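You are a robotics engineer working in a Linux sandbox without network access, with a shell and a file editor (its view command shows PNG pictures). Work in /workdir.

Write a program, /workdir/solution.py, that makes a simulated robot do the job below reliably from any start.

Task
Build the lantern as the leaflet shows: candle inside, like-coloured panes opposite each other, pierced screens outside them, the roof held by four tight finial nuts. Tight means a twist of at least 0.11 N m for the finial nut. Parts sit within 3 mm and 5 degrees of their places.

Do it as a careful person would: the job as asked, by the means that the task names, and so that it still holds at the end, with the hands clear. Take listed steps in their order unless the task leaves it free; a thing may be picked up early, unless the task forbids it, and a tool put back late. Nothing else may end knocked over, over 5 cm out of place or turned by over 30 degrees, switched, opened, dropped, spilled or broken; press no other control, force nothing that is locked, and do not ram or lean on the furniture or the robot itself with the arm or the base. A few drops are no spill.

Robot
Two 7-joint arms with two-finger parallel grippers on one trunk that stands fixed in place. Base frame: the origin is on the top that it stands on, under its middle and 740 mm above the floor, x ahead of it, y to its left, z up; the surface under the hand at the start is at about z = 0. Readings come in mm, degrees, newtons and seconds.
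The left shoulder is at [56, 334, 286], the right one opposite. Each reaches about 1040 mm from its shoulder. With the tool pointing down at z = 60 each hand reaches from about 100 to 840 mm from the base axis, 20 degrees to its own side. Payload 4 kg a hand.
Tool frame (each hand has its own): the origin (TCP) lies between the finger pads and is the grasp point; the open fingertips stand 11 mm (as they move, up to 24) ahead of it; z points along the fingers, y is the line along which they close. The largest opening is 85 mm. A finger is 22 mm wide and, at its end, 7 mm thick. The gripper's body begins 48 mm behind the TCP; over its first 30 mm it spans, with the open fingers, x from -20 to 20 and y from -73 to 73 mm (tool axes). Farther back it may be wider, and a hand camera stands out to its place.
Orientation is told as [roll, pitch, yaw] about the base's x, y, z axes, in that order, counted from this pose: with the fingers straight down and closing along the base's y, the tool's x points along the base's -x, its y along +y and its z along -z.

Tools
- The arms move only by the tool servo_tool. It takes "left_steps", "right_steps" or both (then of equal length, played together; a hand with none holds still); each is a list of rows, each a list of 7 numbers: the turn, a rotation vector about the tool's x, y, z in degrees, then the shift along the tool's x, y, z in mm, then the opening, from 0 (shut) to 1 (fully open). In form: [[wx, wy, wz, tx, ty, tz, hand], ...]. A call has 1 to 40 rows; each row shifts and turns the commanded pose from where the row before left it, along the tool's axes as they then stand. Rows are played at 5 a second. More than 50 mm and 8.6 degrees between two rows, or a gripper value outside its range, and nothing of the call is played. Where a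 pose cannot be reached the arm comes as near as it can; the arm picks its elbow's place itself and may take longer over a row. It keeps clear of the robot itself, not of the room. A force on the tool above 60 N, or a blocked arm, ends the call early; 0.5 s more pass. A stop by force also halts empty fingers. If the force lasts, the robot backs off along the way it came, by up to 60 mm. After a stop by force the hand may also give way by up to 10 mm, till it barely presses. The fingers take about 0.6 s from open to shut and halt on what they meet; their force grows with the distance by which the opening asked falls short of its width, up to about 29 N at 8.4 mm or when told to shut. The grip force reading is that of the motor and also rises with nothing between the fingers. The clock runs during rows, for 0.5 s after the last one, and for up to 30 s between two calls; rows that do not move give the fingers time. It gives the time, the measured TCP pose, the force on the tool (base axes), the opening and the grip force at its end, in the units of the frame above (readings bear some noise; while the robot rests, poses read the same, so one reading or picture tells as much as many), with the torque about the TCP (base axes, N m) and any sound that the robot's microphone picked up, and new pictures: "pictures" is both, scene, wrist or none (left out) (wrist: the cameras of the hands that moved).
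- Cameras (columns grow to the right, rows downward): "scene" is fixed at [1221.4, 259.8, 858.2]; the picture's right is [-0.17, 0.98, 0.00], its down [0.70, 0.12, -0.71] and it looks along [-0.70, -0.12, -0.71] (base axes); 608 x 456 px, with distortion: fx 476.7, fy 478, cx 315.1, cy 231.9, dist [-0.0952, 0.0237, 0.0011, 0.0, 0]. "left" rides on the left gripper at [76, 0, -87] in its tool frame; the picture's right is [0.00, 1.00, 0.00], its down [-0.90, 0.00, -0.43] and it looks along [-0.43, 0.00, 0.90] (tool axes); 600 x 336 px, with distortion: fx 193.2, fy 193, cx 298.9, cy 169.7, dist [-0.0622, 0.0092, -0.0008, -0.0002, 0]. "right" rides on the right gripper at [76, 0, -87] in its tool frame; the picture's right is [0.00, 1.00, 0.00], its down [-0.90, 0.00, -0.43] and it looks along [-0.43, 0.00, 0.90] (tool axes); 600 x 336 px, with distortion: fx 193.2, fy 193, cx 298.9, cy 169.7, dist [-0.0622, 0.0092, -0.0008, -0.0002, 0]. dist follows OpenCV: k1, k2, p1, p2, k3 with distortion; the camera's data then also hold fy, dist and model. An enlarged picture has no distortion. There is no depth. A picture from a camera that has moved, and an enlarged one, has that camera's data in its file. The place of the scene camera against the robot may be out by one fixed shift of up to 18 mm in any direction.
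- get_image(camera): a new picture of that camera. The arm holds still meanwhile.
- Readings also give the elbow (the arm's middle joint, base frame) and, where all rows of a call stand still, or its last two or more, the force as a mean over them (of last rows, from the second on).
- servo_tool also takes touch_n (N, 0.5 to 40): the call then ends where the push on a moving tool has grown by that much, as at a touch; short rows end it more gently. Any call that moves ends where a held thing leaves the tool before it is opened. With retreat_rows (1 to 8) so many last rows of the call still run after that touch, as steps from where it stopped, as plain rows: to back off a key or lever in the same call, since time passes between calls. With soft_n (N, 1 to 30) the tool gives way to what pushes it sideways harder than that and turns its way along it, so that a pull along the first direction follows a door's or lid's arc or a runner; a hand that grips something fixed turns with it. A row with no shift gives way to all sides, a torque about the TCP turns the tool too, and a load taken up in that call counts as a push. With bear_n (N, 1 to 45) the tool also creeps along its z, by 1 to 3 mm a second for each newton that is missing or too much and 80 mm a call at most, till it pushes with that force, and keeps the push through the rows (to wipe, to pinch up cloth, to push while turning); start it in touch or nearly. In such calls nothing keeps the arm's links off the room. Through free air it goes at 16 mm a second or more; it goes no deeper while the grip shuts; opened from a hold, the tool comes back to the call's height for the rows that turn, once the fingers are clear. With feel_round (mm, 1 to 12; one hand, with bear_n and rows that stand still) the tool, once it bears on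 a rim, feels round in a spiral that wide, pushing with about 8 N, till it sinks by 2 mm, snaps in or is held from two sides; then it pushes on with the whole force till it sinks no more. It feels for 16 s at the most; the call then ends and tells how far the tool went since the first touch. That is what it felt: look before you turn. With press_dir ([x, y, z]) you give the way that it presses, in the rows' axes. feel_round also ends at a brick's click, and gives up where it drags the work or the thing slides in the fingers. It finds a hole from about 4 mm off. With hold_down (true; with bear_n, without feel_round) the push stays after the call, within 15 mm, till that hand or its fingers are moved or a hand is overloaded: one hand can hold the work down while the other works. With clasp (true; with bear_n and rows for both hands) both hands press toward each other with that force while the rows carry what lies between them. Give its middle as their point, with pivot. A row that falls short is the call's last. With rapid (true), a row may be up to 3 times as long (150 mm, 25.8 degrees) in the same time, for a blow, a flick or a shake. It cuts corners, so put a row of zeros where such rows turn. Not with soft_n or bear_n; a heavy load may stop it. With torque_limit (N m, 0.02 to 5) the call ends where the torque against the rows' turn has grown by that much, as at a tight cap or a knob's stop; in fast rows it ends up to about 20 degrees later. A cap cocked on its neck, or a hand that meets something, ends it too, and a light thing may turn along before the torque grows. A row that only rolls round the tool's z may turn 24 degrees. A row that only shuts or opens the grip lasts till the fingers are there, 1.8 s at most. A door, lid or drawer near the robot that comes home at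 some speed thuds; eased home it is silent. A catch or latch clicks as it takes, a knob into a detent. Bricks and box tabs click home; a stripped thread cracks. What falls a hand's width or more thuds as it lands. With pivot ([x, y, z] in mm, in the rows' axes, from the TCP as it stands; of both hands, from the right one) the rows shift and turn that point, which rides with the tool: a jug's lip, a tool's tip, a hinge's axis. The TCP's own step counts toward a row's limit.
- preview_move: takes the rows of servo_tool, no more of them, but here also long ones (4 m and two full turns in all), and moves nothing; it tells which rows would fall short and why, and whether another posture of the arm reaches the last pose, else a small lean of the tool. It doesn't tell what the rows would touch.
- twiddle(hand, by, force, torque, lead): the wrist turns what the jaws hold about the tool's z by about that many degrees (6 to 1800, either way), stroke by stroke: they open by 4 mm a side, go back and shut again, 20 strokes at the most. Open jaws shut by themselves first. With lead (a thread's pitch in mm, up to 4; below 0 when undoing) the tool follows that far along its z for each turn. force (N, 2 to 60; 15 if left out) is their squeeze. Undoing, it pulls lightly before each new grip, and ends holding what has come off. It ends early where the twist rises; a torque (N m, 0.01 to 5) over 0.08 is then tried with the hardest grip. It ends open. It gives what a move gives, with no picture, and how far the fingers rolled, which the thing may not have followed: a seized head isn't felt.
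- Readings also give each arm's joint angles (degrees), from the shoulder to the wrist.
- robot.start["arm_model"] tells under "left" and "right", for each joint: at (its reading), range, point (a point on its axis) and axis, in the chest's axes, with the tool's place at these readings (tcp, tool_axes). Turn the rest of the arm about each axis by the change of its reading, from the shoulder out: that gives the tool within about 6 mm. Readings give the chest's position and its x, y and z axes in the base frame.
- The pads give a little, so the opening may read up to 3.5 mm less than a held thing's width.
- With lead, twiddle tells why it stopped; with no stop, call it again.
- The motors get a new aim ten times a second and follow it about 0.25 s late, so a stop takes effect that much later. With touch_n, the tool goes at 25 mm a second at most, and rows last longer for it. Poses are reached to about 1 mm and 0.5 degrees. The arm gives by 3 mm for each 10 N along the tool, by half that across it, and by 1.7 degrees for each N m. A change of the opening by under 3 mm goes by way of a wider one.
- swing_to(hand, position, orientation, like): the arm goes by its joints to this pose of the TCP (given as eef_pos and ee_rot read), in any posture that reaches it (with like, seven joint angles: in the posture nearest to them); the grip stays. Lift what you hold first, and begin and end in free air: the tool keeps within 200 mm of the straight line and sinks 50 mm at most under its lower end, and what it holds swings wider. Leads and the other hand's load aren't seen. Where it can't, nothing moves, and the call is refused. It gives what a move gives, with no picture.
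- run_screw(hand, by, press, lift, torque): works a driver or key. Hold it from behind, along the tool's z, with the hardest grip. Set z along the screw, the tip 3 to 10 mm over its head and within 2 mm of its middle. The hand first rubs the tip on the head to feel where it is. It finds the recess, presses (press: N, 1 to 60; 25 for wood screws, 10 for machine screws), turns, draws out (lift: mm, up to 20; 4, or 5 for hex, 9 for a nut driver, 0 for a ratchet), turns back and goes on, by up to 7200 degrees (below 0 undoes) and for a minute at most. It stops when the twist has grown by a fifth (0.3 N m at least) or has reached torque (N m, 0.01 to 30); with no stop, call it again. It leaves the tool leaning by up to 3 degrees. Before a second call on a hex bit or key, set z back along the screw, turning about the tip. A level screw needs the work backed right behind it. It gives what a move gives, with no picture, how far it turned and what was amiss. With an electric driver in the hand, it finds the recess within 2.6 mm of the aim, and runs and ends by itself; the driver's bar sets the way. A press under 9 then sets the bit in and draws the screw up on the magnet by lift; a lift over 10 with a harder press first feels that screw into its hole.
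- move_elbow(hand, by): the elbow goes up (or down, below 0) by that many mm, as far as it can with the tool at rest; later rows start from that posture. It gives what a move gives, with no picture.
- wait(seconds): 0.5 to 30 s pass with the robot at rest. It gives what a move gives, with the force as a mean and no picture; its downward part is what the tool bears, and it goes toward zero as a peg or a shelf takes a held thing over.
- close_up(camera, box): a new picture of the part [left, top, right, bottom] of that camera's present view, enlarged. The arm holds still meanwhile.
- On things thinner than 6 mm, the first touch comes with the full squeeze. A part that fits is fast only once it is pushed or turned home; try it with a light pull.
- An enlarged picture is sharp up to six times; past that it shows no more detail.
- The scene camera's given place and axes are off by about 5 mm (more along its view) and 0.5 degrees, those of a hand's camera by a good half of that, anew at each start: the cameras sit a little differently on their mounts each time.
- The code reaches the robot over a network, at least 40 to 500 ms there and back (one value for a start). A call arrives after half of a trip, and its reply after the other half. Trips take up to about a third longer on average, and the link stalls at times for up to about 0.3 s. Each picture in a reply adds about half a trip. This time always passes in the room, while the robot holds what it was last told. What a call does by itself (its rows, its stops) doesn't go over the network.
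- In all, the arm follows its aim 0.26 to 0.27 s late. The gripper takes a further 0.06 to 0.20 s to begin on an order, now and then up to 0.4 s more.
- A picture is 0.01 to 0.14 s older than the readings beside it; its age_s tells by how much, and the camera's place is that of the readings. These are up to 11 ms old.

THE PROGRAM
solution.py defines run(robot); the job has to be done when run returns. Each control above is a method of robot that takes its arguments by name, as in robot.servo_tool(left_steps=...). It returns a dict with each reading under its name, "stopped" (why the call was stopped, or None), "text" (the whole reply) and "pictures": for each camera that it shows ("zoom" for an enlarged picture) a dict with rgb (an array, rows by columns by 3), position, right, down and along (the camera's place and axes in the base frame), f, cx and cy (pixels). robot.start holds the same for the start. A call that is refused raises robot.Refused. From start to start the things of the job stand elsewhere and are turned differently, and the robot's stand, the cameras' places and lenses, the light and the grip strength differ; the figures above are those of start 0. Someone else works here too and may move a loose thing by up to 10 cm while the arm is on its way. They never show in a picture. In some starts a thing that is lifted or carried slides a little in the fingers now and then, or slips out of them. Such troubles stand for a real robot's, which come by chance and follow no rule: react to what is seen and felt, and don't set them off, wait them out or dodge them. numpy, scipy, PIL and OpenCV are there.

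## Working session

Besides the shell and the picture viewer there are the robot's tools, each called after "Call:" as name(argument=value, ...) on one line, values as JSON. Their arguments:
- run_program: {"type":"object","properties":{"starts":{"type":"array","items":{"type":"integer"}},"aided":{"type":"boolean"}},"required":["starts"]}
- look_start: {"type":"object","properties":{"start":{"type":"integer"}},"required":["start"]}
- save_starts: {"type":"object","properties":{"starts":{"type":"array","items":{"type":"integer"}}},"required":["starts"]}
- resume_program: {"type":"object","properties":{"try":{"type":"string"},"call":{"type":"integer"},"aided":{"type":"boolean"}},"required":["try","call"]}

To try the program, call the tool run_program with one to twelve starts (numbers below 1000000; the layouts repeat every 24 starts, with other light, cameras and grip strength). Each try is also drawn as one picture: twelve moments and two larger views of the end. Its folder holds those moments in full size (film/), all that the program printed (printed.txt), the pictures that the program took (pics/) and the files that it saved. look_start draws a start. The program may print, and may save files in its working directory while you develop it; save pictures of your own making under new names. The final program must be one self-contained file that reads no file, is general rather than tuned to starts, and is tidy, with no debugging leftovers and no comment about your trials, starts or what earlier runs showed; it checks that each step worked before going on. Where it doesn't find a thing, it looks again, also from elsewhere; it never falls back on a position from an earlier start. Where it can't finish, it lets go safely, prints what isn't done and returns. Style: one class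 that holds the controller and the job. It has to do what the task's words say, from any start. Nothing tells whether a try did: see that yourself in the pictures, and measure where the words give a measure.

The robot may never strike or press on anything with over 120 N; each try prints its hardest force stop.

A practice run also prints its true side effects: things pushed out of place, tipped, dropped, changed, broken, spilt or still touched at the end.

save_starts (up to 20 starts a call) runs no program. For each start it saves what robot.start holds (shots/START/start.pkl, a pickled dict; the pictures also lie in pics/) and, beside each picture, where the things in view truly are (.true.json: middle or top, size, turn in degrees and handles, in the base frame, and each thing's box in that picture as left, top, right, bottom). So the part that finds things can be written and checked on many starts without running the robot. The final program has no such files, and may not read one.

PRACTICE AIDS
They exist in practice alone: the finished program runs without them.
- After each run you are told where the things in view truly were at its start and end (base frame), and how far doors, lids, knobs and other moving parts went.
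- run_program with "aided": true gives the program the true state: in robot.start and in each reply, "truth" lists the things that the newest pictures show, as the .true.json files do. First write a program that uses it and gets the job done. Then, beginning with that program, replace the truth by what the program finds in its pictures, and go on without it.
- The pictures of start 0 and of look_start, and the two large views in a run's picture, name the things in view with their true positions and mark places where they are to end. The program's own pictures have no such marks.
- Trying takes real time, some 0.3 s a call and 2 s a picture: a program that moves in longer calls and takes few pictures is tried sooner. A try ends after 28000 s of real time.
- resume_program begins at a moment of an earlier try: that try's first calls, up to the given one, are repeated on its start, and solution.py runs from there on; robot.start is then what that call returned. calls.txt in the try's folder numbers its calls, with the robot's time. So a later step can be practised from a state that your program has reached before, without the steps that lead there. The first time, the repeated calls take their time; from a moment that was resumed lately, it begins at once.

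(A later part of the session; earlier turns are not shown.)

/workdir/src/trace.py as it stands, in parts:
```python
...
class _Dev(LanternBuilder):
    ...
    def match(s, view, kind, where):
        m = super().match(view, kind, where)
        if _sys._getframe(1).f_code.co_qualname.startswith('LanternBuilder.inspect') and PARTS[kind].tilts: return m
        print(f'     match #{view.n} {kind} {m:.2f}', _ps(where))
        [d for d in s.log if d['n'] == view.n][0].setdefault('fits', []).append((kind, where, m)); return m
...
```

Call:
run_program(starts=[1,2,3,4,5,7,8,10,11,13,14,17], aided=true)

```text
start 1: the program ran to its end; ended at 1513 s after 387 calls; force stops 0; side effects: none; picture: runs/019_start1/film.png
truly, at the start (base frame, mm): lantern frame middle [374.0, 62.0, 80.0], turned 142.0 degrees; pierced screen middle [269.0, -240.0, 70.0], turned -45.0 degrees; pierced screen middle [306.0, -203.0, 70.0], turned -45.0 degrees; pierced screen middle [343.0, -166.0, 70.0], turned -45.0 degrees; pierced screen middle [380.0, -129.0, 70.0], turned -45.0 degrees; orange pane middle [178.0, -147.0, 70.0], turned -45.0 degrees; purple pane middle [215.0, -110.0, 70.0], turned -45.0 degrees; orange pane middle [252.0, -73.0, 70.0], turned -45.0 degrees; purple pane middle [289.0, -37.0, 70.0], turned -45.0 degrees; pillar candle middle [723.0, 388.0, 43.0], turned 26.0 degrees; lantern roof middle [584.0, 253.0, 48.0], turned -139.0 degrees; finial nut middle [621.0, 148.0, 23.0], turned -164.0 degrees; finial nut middle [777.0, 107.0, 10.0], turned 125.0 degrees; finial nut middle [720.0, 251.0, 23.0], turned 136.0 degrees; finial nut middle [831.0, 285.0, 15.0], turned -144.0 degrees; lantern sheet board middle [279.0, -138.0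, 15.0], turned 45.0 degrees
truly, at the end (base frame, mm): lantern frame middle [373.0, 62.0, 80.0], turned 142.0 degrees; pierced screen middle [409.0, 108.0, 80.0], turned -38.0 degrees; pierced screen middle [419.0, 27.0, 80.0], turned -128.0 degrees; pierced screen middle [337.0, 16.0, 80.0], turned -38.0 degrees; pierced screen middle [329.0, 98.0, 80.0], turned -128.0 degrees; orange pane middle [413.0, 31.0, 80.0], turned -128.0 degrees; purple pane middle [404.0, 103.0, 80.0], turned -38.0 degrees; orange pane middle [334.0, 94.0, 80.0], turned -128.0 degrees; purple pane middle [342.0, 23.0, 80.0], turned -38.0 degrees; pillar candle middle [373.0, 62.0, 61.0], turned 34.0 degrees; lantern roof middle [374.0, 62.0, 186.0], turned -128.0 degrees; finial nut middle [364.0, 138.0, 164.0], turned -157.0 degrees; finial nut middle [297.0, 53.0, 164.0], turned -44.0 degrees; finial nut middle [383.0, -13.0, 164.0], turned 116.0 degrees; finial nut middle [449.0, 72.0, 164.0], turned 178.0 degrees; lantern leaflet middle [487.0, 484.0, 133.0], turned 36.0 degrees
The lantern is built. 387 calls

start 2: the program ran to its end; ended at 388 s after 167 calls; force stops 0; side effects: none; picture: runs/019_start2/film.png
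truly, at the start (base frame, mm): lantern frame middle [361.0, 145.0, 80.0], turned -149.0 degrees; pierced screen middle [255.0, -233.0, 70.0], turned -53.0 degrees; pierced screen middle [296.0, -201.0, 70.0], turned -53.0 degrees; pierced screen middle [338.0, -170.0, 70.0], turned -53.0 degrees; pierced screen middle [379.0, -138.0, 70.0], turned -53.0 degrees; orange pane middle [177.0, -129.0, 70.0], turned -53.0 degrees; purple pane middle [218.0, -97.0, 70.0], turned -53.0 degrees; orange pane middle [260.0, -66.0, 70.0], turned -53.0 degrees; purple pane middle [301.0, -34.0, 70.0], turned -53.0 degrees; pillar candle middle [692.0, 426.0, 22.0], turned -42.0 degrees; lantern roof middle [562.0, 237.0, 48.0], turned -131.0 degrees; finial nut middle [717.0, 60.0, 15.0], turned 168.0 degrees; finial nut middle [700.0, 132.0, 23.0], turned -173.0 degrees; finial nut middle [689.0, 225.0, 23.0], turned -125.0 degrees; finial nut middle [786.0, 129.0, 15.0], turned -117.0 degrees; lantern leaflet middle [469.0, 519.0, 133.0], turned 37.0 degrees
truly, at the end (base frame, mm): lantern frame middle [361.0, 145.0, 80.0], turned -149.0 degrees; pierced screen middle [255.0, -233.0, 70.0], turned -53.0 degrees; pierced screen middle [296.0, -201.0, 70.0], turned -53.0 degrees; pierced screen middle [338.0, -170.0, 70.0], turned -53.0 degrees; pierced screen middle [379.0, -138.0, 70.0], turned -53.0 degrees; orange pane middle [387.0, 102.0, 80.0], turned -149.0 degrees; purple pane middle [218.0, -97.0, 70.0], turned -53.0 degrees; orange pane middle [335.0, 189.0, 80.0], turned -149.0 degrees; purple pane middle [303.0, -34.0, 70.0], turned -53.0 degrees; pillar candle middle [361.0, 146.0, 61.0], turned -101.0 degrees; lantern roof middle [562.0, 237.0, 48.0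], turned -131.0 degrees; finial nut middle [717.0, 60.0, 15.0], turned 168.0 degrees; finial nut middle [700.0, 132.0, 23.0], turned -173.0 degrees; finial nut middle [689.0, 225.0, 23.0], turned -125.0 degrees; finial nut middle [786.0, 129.0, 15.0], turned -117.0 degrees; lantern sheet board middle [278.0, -133.0, 15.0], turned 37.0 degrees
TROUBLE 145 the purple pane does not go into its slot
TROUBLE 158 the fingers missed the purple pane
TROUBLE 167 the fingers missed the purple pane
Not done: purple pane 1, purple pane 2, screen 1, screen 2, screen 3, screen 4, the roof, nut 1, nut 2, nut 3, nut 4 167 calls

start 3: the program ran to its end; ended at 322 s after 152 calls; force stops 0; side effects: none; picture: runs/019_start3/film.png
truly, at the start (base frame, mm): lantern frame middle [503.0, -29.0, 80.0], turned -153.0 degrees; pierced screen middle [266.0, -231.0, 70.0], turned -45.0 degrees; pierced screen middle [303.0, -194.0, 70.0], turned -45.0 degrees; pierced screen middle [340.0, -158.0, 70.0], turned -45.0 degrees; pierced screen middle [376.0, -121.0, 70.0], turned -45.0 degrees; orange pane middle [175.0, -138.0, 70.0], turned -45.0 degrees; purple pane middle [212.0, -101.0, 70.0], turned -45.0 degrees; orange pane middle [249.0, -65.0, 70.0], turned -45.0 degrees; purple pane middle [285.0, -28.0, 70.0], turned -45.0 degrees; pillar candle middle [746.0, 437.0, 22.0], turned -59.0 degrees; lantern roof middle [587.0, 257.0, 48.0], turned -143.0 degrees; finial nut middle [470.0, 160.0, 15.0], turned -19.0 degrees; finial nut middle [658.0, 118.0, 23.0], turned 50.0 degrees; finial nut middle [763.0, 170.0, 23.0], turned 95.0 degrees; finial nut middle [711.0, 268.0, 23.0], turned 108.0 degrees; lantern sheet board middle [276.0, -129.0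, 15.0], turned 45.0 degrees
truly, at the end (base frame, mm): lantern frame middle [503.0, -30.0, 80.0], turned -153.0 degrees; pierced screen middle [266.0, -231.0, 70.0], turned -45.0 degrees; pierced screen middle [303.0, -194.0, 70.0], turned -45.0 degrees; pierced screen middle [339.0, -158.0, 70.0], turned -45.0 degrees; pierced screen middle [378.0, -121.0, 70.0], turned -46.0 degrees; orange pane middle [315.0, -30.0, 59.0], turned 143.0 degrees; purple pane middle [212.0, -101.0, 70.0], turned -45.0 degrees; orange pane middle [481.0, 16.0, 80.0], turned -153.0 degrees; purple pane middle [284.0, -29.0, 70.0], turned -45.0 degrees; pillar candle middle [502.0, -29.0, 61.0], turned -17.0 degrees; lantern roof middle [587.0, 257.0, 48.0], turned -143.0 degrees; finial nut middle [470.0, 160.0, 15.0], turned -19.0 degrees; finial nut middle [658.0, 118.0, 23.0], turned 50.0 degrees; finial nut middle [763.0, 170.0, 23.0], turned 95.0 degrees; finial nut middle [711.0, 268.0, 23.0], turned 108.0 degrees; lantern sheet board middle [276.0, -129.0, 15.0], turned 45.0 degrees
TROUBLE 130 the orange pane does not go into its slot
TROUBLE 143 the fingers missed the orange pane
TROUBLE 152 the orange pane slipped out of the fingers
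Not done: orange pane 2, purple pane 1, purple pane 2, screen 1, screen 2, screen 3, screen 4, the roof, nut 1, nut 2, nut 3, nut 4 152 calls

start 4: the program ran to its end; ended at 865 s after 342 calls; force stops 0; side effects: none; picture: runs/019_start4/film.png
truly, at the start (base frame, mm): lantern frame middle [355.0, 122.0, 80.0], turned -1.0 degrees; pierced screen middle [226.0, -207.0, 70.0], turned -41.0 degrees; pierced screen middle [260.0, -167.0, 70.0], turned -41.0 degrees; pierced screen middle [294.0, -128.0, 70.0], turned -41.0 degrees; pierced screen middle [328.0, -89.0, 70.0], turned -41.0 degrees; orange pane middle [129.0, -120.0, 70.0], turned -41.0 degrees; purple pane middle [163.0, -81.0, 70.0], turned -41.0 degrees; orange pane middle [197.0, -42.0, 70.0], turned -41.0 degrees; purple pane middle [231.0, -3.0, 70.0], turned -41.0 degrees; pillar candle middle [747.0, 410.0, 22.0], turned 129.0 degrees; lantern roof middle [535.0, 264.0, 48.0], turned 14.0 degrees; finial nut middle [500.0, -19.0, 15.0], turned -126.0 degrees; finial nut middle [695.0, 93.0, 15.0], turned -139.0 degrees; finial nut middle [676.0, 198.0, 23.0], turned 17.0 degrees; finial nut middle [757.0, 177.0, 15.0], turned 29.0 degrees; lantern sheet board middle [229.0, -104.0, 15.0], turned 49.0 degrees
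truly, at the end (base frame, mm): lantern frame middle [355.0, 122.0, 80.0], turned -1.0 degrees; pierced screen middle [356.0, 179.0, 80.0], turned 179.0 degrees; pierced screen middle [413.0, 121.0, 80.0], turned -91.0 degrees; pierced screen middle [354.0, 63.0, 80.0], turned 179.0 degrees; pierced screen middle [297.0, 123.0, 80.0], turned -91.0 degrees; orange pane middle [406.0, 120.0, 80.0], turned -92.0 degrees; purple pane middle [357.0, 173.0, 80.0], turned 179.0 degrees; orange pane middle [305.0, 123.0, 80.0], turned -91.0 degrees; purple pane middle [354.0, 71.0, 80.0], turned 179.0 degrees; pillar candle middle [355.0, 122.0, 61.0], turned 97.0 degrees; lantern roof middle [355.0, 122.0, 186.0], turned -1.0 degrees; finial nut middle [498.0, -19.0, 15.0], turned -121.0 degrees; finial nut middle [695.0, 93.0, 15.0], turned -139.0 degrees; finial nut middle [676.0, 198.0, 23.0], turned 17.0 degrees; finial nut middle [757.0, 177.0, 15.0], turned 29.0 degrees; lantern sheet board middle [229.0, -105.0, 15.0], turned 49.0 degrees
TROUBLE 271 the nut does not go onto its stud
TROUBLE 304 the nut does not go onto its stud
TROUBLE 337 the nut does not go onto its stud
Not done: nut 1, nut 2, nut 3, nut 4 342 calls

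start 5: the program ran to its end; ended at 893 s after 345 calls; force stops 0; side effects: lantern finial1 on the floor; picture: runs/019_start5/film.png
truly, at the start (base frame, mm): lantern frame middle [422.0, 49.0, 80.0], turned -104.0 degrees; pierced screen middle [187.0, -180.0, 70.0], turned -43.0 degrees; pierced screen middle [223.0, -142.0, 70.0], turned -43.0 degrees; pierced screen middle [259.0, -104.0, 70.0], turned -43.0 degrees; pierced screen middle [294.0, -67.0, 70.0], turned -43.0 degrees; orange pane middle [94.0, -90.0, 70.0], turned -43.0 degrees; purple pane middle [129.0, -52.0, 70.0], turned -43.0 degrees; orange pane middle [165.0, -15.0, 70.0], turned -43.0 degrees; purple pane middle [200.0, 23.0, 70.0], turned -43.0 degrees; pillar candle middle [563.0, 416.0, 51.0], turned -158.0 degrees; lantern roof middle [502.0, 304.0, 48.0], turned -135.0 degrees; finial nut middle [549.0, 115.0, 11.0], turned 137.0 degrees; finial nut middle [622.0, 178.0, 23.0], turned 38.0 degrees; finial nut middle [682.0, 162.0, 15.0], turned 119.0 degrees; finial nut middle [716.0, 376.0, 15.0], turned -36.0 degrees; lantern roof board middle [569.0, 294.0, 4.0], turned 45.0 degrees
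truly, at the end (base frame, mm): lantern frame middle [421.0, 51.0, 80.0], turned -104.0 degrees; pierced screen middle [434.0, 107.0, 80.0], turned 167.0 degrees; pierced screen middle [478.0, 37.0, 80.0], turned -104.0 degrees; pierced screen middle [407.0, -6.0, 80.0], turned 167.0 degrees; pierced screen middle [365.0, 64.0, 80.0], turned -104.0 degrees; orange pane middle [471.0, 38.0, 80.0], turned -104.0 degrees; purple pane middle [410.0, 1.0, 80.0], turned 167.0 degrees; pillar candle middle [422.0, 51.0, 61.0], turned 158.0 degrees; lantern roof middle [420.0, 50.0, 186.0], turned -104.0 degrees; finial nut middle [381.0, 116.0, 164.0], turned 83.0 degrees; finial nut middle [731.0, -190.0, -729.0], turned -145.0 degrees; finial nut middle [682.0, 162.0, 15.0], turned 119.0 degrees; finial nut middle [716.0, 376.0, 15.0], turned -36.0 degrees; lantern sheet board middle [194.0, -78.0, 15.0], turned 47.0 degrees
TROUBLE 297 the nut slipped out of the fingers
TROUBLE 332 the left arm could not get to [ 194. -178.   77.]
TROUBLE 345 the left arm could not get to [-25.  48. 298.]
Not done: nut 2, nut 3, nut 4 345 calls

start 7: the program ran to its end; ended at 282 s after 127 calls; force stops 0; side effects: none; picture: runs/019_start7/film.png
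truly, at the start (base frame, mm): lantern frame middle [453.0, 42.0, 80.0], turned 18.0 degrees; pierced screen middle [222.0, -191.0, 70.0], turned -48.0 degrees; pierced screen middle [261.0, -156.0, 70.0], turned -48.0 degrees; pierced screen middle [300.0, -121.0, 70.0], turned -48.0 degrees; pierced screen middle [338.0, -86.0, 70.0], turned -48.0 degrees; orange pane middle [136.0, -94.0, 70.0], turned -48.0 degrees; purple pane middle [175.0, -59.0, 70.0], turned -48.0 degrees; orange pane middle [214.0, -24.0, 70.0], turned -48.0 degrees; purple pane middle [252.0, 11.0, 70.0], turned -48.0 degrees; pillar candle middle [695.0, 452.0, 22.0], turned -40.0 degrees; lantern roof middle [538.0, 273.0, 48.0], turned -136.0 degrees; finial nut middle [618.0, 91.0, 23.0], turned 24.0 degrees; finial nut middle [637.0, 143.0, 23.0], turned 173.0 degrees; finial nut middle [654.0, 233.0, 23.0], turned 24.0 degrees; finial nut middle [775.0, 326.0, 15.0], turned -1.0 degrees; lantern leaflet middle [463.0, 523.0, 133.0], turned 44.0 degrees
truly, at the end (base frame, mm): lantern frame middle [453.0, 42.0, 80.0], turned 18.0 degrees; pierced screen middle [222.0, -191.0, 70.0], turned -48.0 degrees; pierced screen middle [261.0, -156.0, 70.0], turned -48.0 degrees; pierced screen middle [300.0, -121.0, 70.0], turned -48.0 degrees; pierced screen middle [338.0, -86.0, 70.0], turned -48.0 degrees; orange pane middle [136.0, -94.0, 70.0], turned -48.0 degrees; purple pane middle [175.0, -59.0, 70.0], turned -48.0 degrees; orange pane middle [214.0, -24.0, 70.0], turned -48.0 degrees; purple pane middle [252.0, 11.0, 70.0], turned -48.0 degrees; pillar candle middle [513.0, 50.0, 40.0], turned -15.0 degrees; lantern roof middle [538.0, 273.0, 48.0], turned -136.0 degrees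; finial nut middle [618.0, 91.0, 23.0], turned 24.0 degrees; finial nut middle [637.0, 143.0, 23.0], turned 173.0 degrees; finial nut middle [654.0, 233.0, 23.0], turned 24.0 degrees; finial nut middle [775.0, 326.0, 15.0], turned -1.0 degrees; lantern sheet board middle [238.0, -90.0, 15.0], turned 42.0 degrees
TROUBLE 80 the candle does not go into its ring
TROUBLE 106 the left arm was stopped on its way
TROUBLE 127 the left arm could not get to [499. -93. 379.]
Not done: the candle, orange pane 1, orange pane 2, purple pane 1, purple pane 2, screen 1, screen 2, screen 3, screen 4, the roof, nut 1, nut 2, nut 3, nut 4 127 calls

start 8: the program ran to its end; ended at 208 s after 93 calls; force stops 0; side effects: none; picture: runs/019_start8/film.png
truly, at the start (base frame, mm): lantern frame middle [453.0, 92.0, 80.0], turned -133.0 degrees; pierced screen middle [230.0, -208.0, 70.0], turned -42.0 degrees; pierced screen middle [265.0, -169.0, 70.0], turned -42.0 degrees; pierced screen middle [300.0, -131.0, 70.0], turned -42.0 degrees; pierced screen middle [334.0, -92.0, 70.0], turned -42.0 degrees; orange pane middle [134.0, -120.0, 70.0], turned -42.0 degrees; purple pane middle [169.0, -81.0, 70.0], turned -42.0 degrees; orange pane middle [204.0, -43.0, 70.0], turned -42.0 degrees; purple pane middle [239.0, -4.0, 70.0], turned -42.0 degrees; pillar candle middle [720.0, 445.0, 22.0], turned 135.0 degrees; lantern roof middle [543.0, 302.0, 48.0], turned -134.0 degrees; finial nut middle [534.0, -25.0, 15.0], turned 72.0 degrees; finial nut middle [700.0, 122.0, 15.0], turned 17.0 degrees; finial nut middle [676.0, 249.0, 23.0], turned -148.0 degrees; finial nut middle [756.0, 167.0, 15.0], turned -146.0 degrees; lantern leaflet middle [436.0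, 523.0, 133.0], turned 51.0 degrees
truly, at the end (base frame, mm): lantern frame middle [453.0, 92.0, 80.0], turned -133.0 degrees; pierced screen middle [230.0, -208.0, 70.0], turned -42.0 degrees; pierced screen middle [265.0, -169.0, 70.0], turned -42.0 degrees; pierced screen middle [299.0, -131.0, 70.0], turned -42.0 degrees; pierced screen middle [334.0, -93.0, 70.0], turned -42.0 degrees; orange pane middle [134.0, -120.0, 70.0], turned -42.0 degrees; purple pane middle [169.0, -81.0, 70.0], turned -42.0 degrees; orange pane middle [204.0, -43.0, 70.0], turned -42.0 degrees; purple pane middle [239.0, -4.0, 70.0], turned -42.0 degrees; pillar candle middle [397.0, -12.0, 22.0], turned -41.0 degrees; lantern roof middle [543.0, 302.0, 48.0], turned -134.0 degrees; finial nut middle [534.0, -25.0, 15.0], turned 72.0 degrees; finial nut middle [700.0, 122.0, 15.0], turned 17.0 degrees; finial nut middle [676.0, 249.0, 23.0], turned -148.0 degrees; finial nut middle [756.0, 167.0, 15.0], turned -146.0 degrees; lantern roof board middle [611.0, 293.0, 4.0], turned 46.0 degrees
TROUBLE 80 the candle does not go into its ring
TROUBLE 89 the candle can't be taken where it is
TROUBLE 93 the candle can't be taken where it is
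Not done: the candle, orange pane 1, orange pane 2, purple pane 1, purple pane 2, screen 1, screen 2, screen 3, screen 4, the roof, nut 1, nut 2, nut 3, nut 4 93 calls

start 10: the program ran to its end; ended at 1573 s after 405 calls; force stops 0; side effects: none; picture: runs/019_start10/film.png
truly, at the start (base frame, mm): lantern frame middle [454.0, 39.0, 80.0], turned 145.0 degrees; pierced screen middle [264.0, -245.0, 70.0], turned -41.0 degrees; pierced screen middle [298.0, -205.0, 70.0], turned -41.0 degrees; pierced screen middle [332.0, -166.0, 70.0], turned -41.0 degrees; pierced screen middle [366.0, -126.0, 70.0], turned -41.0 degrees; orange pane middle [166.0, -160.0, 70.0], turned -41.0 degrees; purple pane middle [200.0, -120.0, 70.0], turned -41.0 degrees; orange pane middle [234.0, -81.0, 70.0], turned -41.0 degrees; purple pane middle [268.0, -41.0, 70.0], turned -41.0 degrees; pillar candle middle [720.0, 356.0, 51.0], turned -126.0 degrees; lantern roof middle [565.0, 255.0, 48.0], turned 56.0 degrees; finial nut middle [560.0, -17.0, 15.0], turned 152.0 degrees; finial nut middle [734.0, 139.0, 23.0], turned -97.0 degrees; finial nut middle [786.0, 199.0, 23.0], turned -1.0 degrees; finial nut middle [829.0, 243.0, 23.0], turned 52.0 degrees; lantern sheet board middle [266.0, -143.0, 15.0], turned 49.0 degrees
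truly, at the end (base frame, mm): lantern frame middle [454.0, 40.0, 80.0], turned 145.0 degrees; pierced screen middle [487.0, 88.0, 80.0], turned -35.0 degrees; pierced screen middle [501.0, 7.0, 80.0], turned -125.0 degrees; pierced screen middle [422.0, -8.0, 80.0], turned -35.0 degrees; pierced screen middle [407.0, 73.0, 80.0], turned -124.0 degrees; purple pane middle [483.0, 82.0, 80.0], turned -35.0 degrees; orange pane middle [412.0, 69.0, 80.0], turned -125.0 degrees; purple pane middle [425.0, -2.0, 80.0], turned -35.0 degrees; pillar candle middle [454.0, 40.0, 61.0], turned -100.0 degrees; lantern roof middle [454.0, 40.0, 186.0], turned 55.0 degrees; finial nut middle [440.0, 115.0, 164.0], turned 42.0 degrees; finial nut middle [467.0, -35.0, 164.0], turned -108.0 degrees; finial nut middle [379.0, 26.0, 164.0], turned -55.0 degrees; finial nut middle [529.0, 54.0, 164.0], turned -31.0 degrees; lantern leaflet middle [452.0, 467.0, 133.0], turned 45.0 degrees; lantern sheet board middle [266.0, -143.0, 15.0], turned 49.0 degrees
TROUBLE 380 the nut does not go onto its stud
The lantern is built. 405 calls

start 11: the program ran to its end; ended at 1715 s after 459 calls; force stops 0; side effects: none; picture: runs/019_start11/film.png
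truly, at the start (base frame, mm): lantern frame middle [477.0, 0.0, 80.0], turned -57.0 degrees; pierced screen middle [271.0, -237.0, 70.0], turned -38.0 degrees; pierced screen middle [303.0, -196.0, 70.0], turned -38.0 degrees; pierced screen middle [336.0, -155.0, 70.0], turned -38.0 degrees; pierced screen middle [368.0, -115.0, 70.0], turned -38.0 degrees; orange pane middle [170.0, -155.0, 70.0], turned -38.0 degrees; purple pane middle [202.0, -115.0, 70.0], turned -38.0 degrees; orange pane middle [234.0, -74.0, 70.0], turned -38.0 degrees; purple pane middle [267.0, -33.0, 70.0], turned -38.0 degrees; pillar candle middle [682.0, 301.0, 51.0], turned -158.0 degrees; lantern roof middle [565.0, 209.0, 48.0], turned 168.0 degrees; finial nut middle [619.0, -20.0, 15.0], turned -18.0 degrees; finial nut middle [734.0, 68.0, 10.0], turned 158.0 degrees; finial nut middle [835.0, 185.0, 15.0], turned -86.0 degrees; finial nut middle [756.0, 251.0, 23.0], turned 143.0 degrees; lantern roof board middle [640.0, 223.0, 4.0], turned 45.0 degrees
truly, at the end (base frame, mm): lantern frame middle [478.0, 1.0, 80.0], turned -56.0 degrees; pierced screen middle [526.0, 33.0, 80.0], turned -56.0 degrees; pierced screen middle [510.0, -47.0, 80.0], turned -146.0 degrees; pierced screen middle [430.0, -31.0, 80.0], turned -56.0 degrees; pierced screen middle [446.0, 49.0, 80.0], turned -146.0 degrees; orange pane middle [507.0, -42.0, 80.0], turned -146.0 degrees; purple pane middle [520.0, 30.0, 80.0], turned -56.0 degrees; purple pane middle [435.0, -27.0, 80.0], turned -56.0 degrees; pillar candle middle [477.0, 2.0, 61.0], turned -155.0 degrees; lantern roof middle [477.0, 2.0, 186.0], turned 124.0 degrees; finial nut middle [493.0, 76.0, 164.0], turned -34.0 degrees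; finial nut middle [403.0, 16.0, 164.0], turned 76.0 degrees; finial nut middle [553.0, -14.0, 164.0], turned -98.0 degrees; finial nut middle [463.0, -74.0, 164.0], turned 132.0 degrees; lantern leaflet middle [482.0, 512.0, 133.0], turned 40.0 degrees; lantern sheet board middle [269.0, -135.0, 15.0], turned 52.0 degrees
TROUBLE 278 the nut does not go onto its stud
TROUBLE 389 the nut can't be taken where it is
The lantern is built. 459 calls

start 13: the program ran to its end; ended at 1456 s after 352 calls; force stops 0; side effects: none; picture: runs/019_start13/film.png
truly, at the start (base frame, mm): lantern frame middle [385.0, 108.0, 80.0], turned 129.0 degrees; pierced screen middle [273.0, -236.0, 70.0], turned -42.0 degrees; pierced screen middle [308.0, -197.0, 70.0], turned -42.0 degrees; pierced screen middle [343.0, -159.0, 70.0], turned -42.0 degrees; pierced screen middle [378.0, -120.0, 70.0], turned -42.0 degrees; orange pane middle [178.0, -147.0, 70.0], turned -42.0 degrees; purple pane middle [213.0, -109.0, 70.0], turned -42.0 degrees; orange pane middle [248.0, -70.0, 70.0], turned -42.0 degrees; purple pane middle [283.0, -32.0, 70.0], turned -42.0 degrees; pillar candle middle [696.0, 410.0, 43.0], turned 176.0 degrees; lantern roof middle [586.0, 260.0, 48.0], turned -137.0 degrees; finial nut middle [553.0, 1.0, 15.0], turned 168.0 degrees; finial nut middle [643.0, 31.0, 15.0], turned -65.0 degrees; finial nut middle [759.0, 122.0, 11.0], turned 39.0 degrees; finial nut middle [722.0, 307.0, 23.0], turned 153.0 degrees; lantern leaflet middle [470.0, 523.0, 133.0], turned 62.0 degrees
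truly, at the end (base frame, mm): lantern frame middle [384.0, 108.0, 80.0], turned 128.0 degrees; pierced screen middle [429.0, 145.0, 80.0], turned -52.0 degrees; pierced screen middle [420.0, 63.0, 80.0], turned -142.0 degrees; pierced screen middle [339.0, 73.0, 80.0], turned -52.0 degrees; pierced screen middle [349.0, 155.0, 80.0], turned -142.0 degrees; orange pane middle [416.0, 68.0, 80.0], turned -142.0 degrees; orange pane middle [354.0, 148.0, 80.0], turned -142.0 degrees; purple pane middle [345.0, 77.0, 80.0], turned -52.0 degrees; pillar candle middle [383.0, 109.0, 61.0], turned 169.0 degrees; lantern roof middle [383.0, 108.0, 186.0], turned -142.0 degrees; finial nut middle [393.0, 184.0, 164.0], turned -176.0 degrees; finial nut middle [375.0, 32.0, 164.0], turned -58.0 degrees; finial nut middle [460.0, 99.0, 164.0], turned -77.0 degrees; finial nut middle [308.0, 117.0, 164.0], turned 144.0 degrees; lantern leaflet middle [470.0, 523.0, 133.0], turned 62.0 degrees; lantern sheet board middle [278.0, -134.0, 15.0], turned 48.0 degrees
The lantern is built. 352 calls

start 14: the program ran to its end; ended at 465 s after 241 calls; force stops 0; side effects: none; picture: runs/019_start14/film.png
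truly, at the start (base frame, mm): lantern frame middle [352.0, 130.0, 80.0], turned 123.0 degrees; pierced screen middle [253.0, -228.0, 70.0], turned -53.0 degrees; pierced screen middle [295.0, -196.0, 70.0], turned -53.0 degrees; pierced screen middle [336.0, -165.0, 70.0], turned -53.0 degrees; pierced screen middle [378.0, -134.0, 70.0], turned -53.0 degrees; orange pane middle [176.0, -123.0, 70.0], turned -53.0 degrees; purple pane middle [217.0, -92.0, 70.0], turned -53.0 degrees; orange pane middle [258.0, -61.0, 70.0], turned -53.0 degrees; purple pane middle [300.0, -29.0, 70.0], turned -53.0 degrees; pillar candle middle [737.0, 432.0, 43.0], turned -118.0 degrees; lantern roof middle [565.0, 194.0, 48.0], turned 141.0 degrees; finial nut middle [650.0, 69.0, 23.0], turned -57.0 degrees; finial nut middle [685.0, 86.0, 23.0], turned 41.0 degrees; finial nut middle [761.0, 137.0, 23.0], turned 42.0 degrees; finial nut middle [768.0, 369.0, 15.0], turned 46.0 degrees; lantern sheet board middle [277.0, -128.0, 15.0], turned 37.0 degrees
truly, at the end (base frame, mm): lantern frame middle [352.0, 130.0, 80.0], turned 123.0 degrees; pierced screen middle [253.0, -227.0, 70.0], turned -53.0 degrees; pierced screen middle [294.0, -196.0, 70.0], turned -53.0 degrees; pierced screen middle [336.0, -165.0, 70.0], turned -53.0 degrees; pierced screen middle [378.0, -134.0, 70.0], turned -53.0 degrees; orange pane middle [151.0, -130.0, 25.0], turned -53.0 degrees; purple pane middle [219.0, -90.0, 70.0], turned -53.0 degrees; orange pane middle [324.0, 172.0, 80.0], turned -147.0 degrees; purple pane middle [300.0, -29.0, 70.0], turned -53.0 degrees; pillar candle middle [351.0, 131.0, 61.0], turned -128.0 degrees; lantern roof middle [565.0, 194.0, 48.0], turned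 141.0 degrees; finial nut middle [650.0, 69.0, 23.0], turned -57.0 degrees; finial nut middle [685.0, 86.0, 23.0], turned 41.0 degrees; finial nut middle [761.0, 137.0, 23.0], turned 42.0 degrees; finial nut middle [768.0, 369.0, 15.0], turned 46.0 degrees; lantern leaflet middle [466.0, 479.0, 133.0], turned 55.0 degrees
TROUBLE 121 the orange pane does not go into its slot
TROUBLE 183 the orange pane was not found
TROUBLE 241 the orange pane was not found
Not done: orange pane 2, purple pane 1, purple pane 2, screen 1, screen 2, screen 3, screen 4, the roof, nut 1, nut 2, nut 3, nut 4 241 calls

start 17: the program ran to its end; ended at 1407 s after 356 calls; force stops 0; side effects: none; picture: runs/019_start17/film.png
truly, at the start (base frame, mm): lantern frame middle [360.0, 137.0, 80.0], turned 81.0 degrees; pierced screen middle [262.0, -240.0, 70.0], turned -43.0 degrees; pierced screen middle [298.0, -202.0, 70.0], turned -43.0 degrees; pierced screen middle [333.0, -164.0, 70.0], turned -43.0 degrees; pierced screen middle [368.0, -126.0, 70.0], turned -43.0 degrees; orange pane middle [168.0, -151.0, 70.0], turned -43.0 degrees; purple pane middle [203.0, -113.0, 70.0], turned -43.0 degrees; orange pane middle [239.0, -75.0, 70.0], turned -43.0 degrees; purple pane middle [274.0, -37.0, 70.0], turned -43.0 degrees; pillar candle middle [697.0, 322.0, 51.0], turned 144.0 degrees; lantern roof middle [568.0, 244.0, 48.0], turned -136.0 degrees; finial nut middle [716.0, 61.0, 15.0], turned -66.0 degrees; finial nut middle [756.0, 94.0, 15.0], turned -3.0 degrees; finial nut middle [744.0, 211.0, 23.0], turned 67.0 degrees; finial nut middle [731.0, 273.0, 23.0], turned -72.0 degrees; lantern sheet board middle [268.0, -138.0, 15.0], turned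 47.0 degrees
truly, at the end (base frame, mm): lantern frame middle [359.0, 138.0, 80.0], turned 80.0 degrees; pierced screen middle [369.0, 195.0, 80.0], turned 170.0 degrees; pierced screen middle [417.0, 128.0, 80.0], turned -100.0 degrees; pierced screen middle [349.0, 81.0, 80.0], turned 171.0 degrees; pierced screen middle [302.0, 148.0, 80.0], turned -100.0 degrees; orange pane middle [410.0, 128.0, 80.0], turned -100.0 degrees; purple pane middle [368.0, 188.0, 80.0], turned 170.0 degrees; orange pane middle [309.0, 146.0, 80.0], turned -100.0 degrees; purple pane middle [350.0, 87.0, 80.0], turned 170.0 degrees; pillar candle middle [359.0, 138.0, 61.0], turned 105.0 degrees; lantern roof middle [358.0, 137.0, 186.0], turned -100.0 degrees; finial nut middle [297.0, 94.0, 164.0], turned 172.0 degrees; finial nut middle [421.0, 182.0, 164.0], turned 16.0 degrees; finial nut middle [403.0, 76.0, 164.0], turned 57.0 degrees; finial nut middle [315.0, 200.0, 164.0], turned -84.0 degrees; lantern leaflet middle [497.0, 494.0, 133.0], turned 53.0 degrees
TROUBLE 263 the nut has been moved
The lantern is built. 356 calls
```

```bash
cd /workdir && python3 - <<'EOF'
import re,glob,numpy as np
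for r in sorted(glob.glob('runs/019_*'),key=lambda r:int(r.split('start')[1])):
    L=open(r+'/out.txt').read().split('\n'); out=[]; n=0; last=0; step=''
    for l in L:
        m=re.match(r'   #(\d+)',l)
        if m: last=m.group(1)
        m=re.match(r'\s+HELD (.*) truth-est \[(.*)\] yaw (\S+) tilt (\S+) (\S+)',l)
        if m:
            e=np.array(m.group(2).split(),float); n+=1
            if np.abs(e).max()>2.2 or abs(float(m.group(4))-float(m.group(5)))>1.5: out.append(f"#{last} {m.group(1)} {e} t{m.group(4)}/{m.group(5)}")
    print(r,n); print('    '+'\n    '.join(out[:14]))
EOF
```

```text
runs/019_start1 23
    
runs/019_start2 8
    #117 purple pane [ 0.4  0.3 14.2] t0/0.3
    #122 purple pane [ 0.3  0.1 14.3] t1/0.3
    #128 purple pane [ 0.2  0.4 14.7] t0/0.4
    #134 purple pane [-0.   0.1 13.8] t0/0.4
    #140 purple pane [ 0.6  0.1 13.8] t0/0.4
runs/019_start3 7
    #98 orange pane [0.6 0.2 3.8] t0/0.0
    #105 orange pane [0.4 0.1 3.4] t0/0.1
    #112 orange pane [ 0.5 -0.2  9.6] t0/0.1
    #119 orange pane [ 0.3  0.6 10. ] t0/0.0
    #126 orange pane [ 0.7 -0.5  9.4] t0/0.1
runs/019_start4 29
    #63 candle [ 3.6 -0.4  0.9] t4/0.1
    #153 screen [ 0.3 -0.2  2.9] t0/0.1
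    #173 screen [0.3 0.4 6.9] t0/0.3
    #260 nut [-0.1 -0.   2.4] t0/0.1
    #260 nut [-0.1 -0.   2.4] t0/0.1
    #266 nut [-1.1 -0.3  2.4] t0/0.2
    #266 nut [-1.1 -0.3  2.4] t0/0.2
    #299 nut [-0.8 -0.3  2.5] t0/0.2
    #299 nut [-0.8 -0.3  2.5] t0/0.2
runs/019_start5 13
    #56 candle [-0.2  0.5  2.5] t0/0.1
    #146 screen [0.6 0.1 6.9] t0/0.2
    #206 screen [ 0.1 -0.1  5.9] t0/0.3
runs/019_start7 3
    #63 candle [-0.3  0.2  3.2] t0/0.1
    #69 candle [ 0.1 -0.6  3.1] t0/0.1
    #75 candle [-0.2  0.3  3.4] t0/0.1
runs/019_start8 3
    #63 candle [ 2.1 -0.3  2.3] t4/0.3
    #69 candle [ 2.5 -0.1  2.1] t4/0.1
    #75 candle [1.9 0.3 2.1] t4/0.1
runs/019_start10 29
    #91 orange pane [-0.3  0.1  2.6] t0/0.1
    #363 nut [1.3 0.1 7.1] t0/0.2
    #363 nut [1.3 0.1 8.1] t0/0.2
    #369 nut [ 0.9 -0.1  7.6] t1/0.2
    #369 nut [ 0.9 -0.1  7.6] t1/0.2
    #375 nut [ 0.4 -0.6  7.6] t3/0.2
    #375 nut [ 0.4 -0.6  7.6] t3/0.2
runs/019_start11 27
    
runs/019_start13 21
    
runs/019_start14 7
    #92 orange pane [-0.9 -7.7 29.3] t8/0.2
    #98 orange pane [-0.5 -9.9 28.7] t10/0.2
    #104 orange pane [-1.3 -9.4 29.5] t10/0.8
    #110 orange pane [-1.8 -7.5 29.2] t8/0.3
    #116 orange pane [ 0.  -3.5 29.6] t3/0.3
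runs/019_start17 21
    
```

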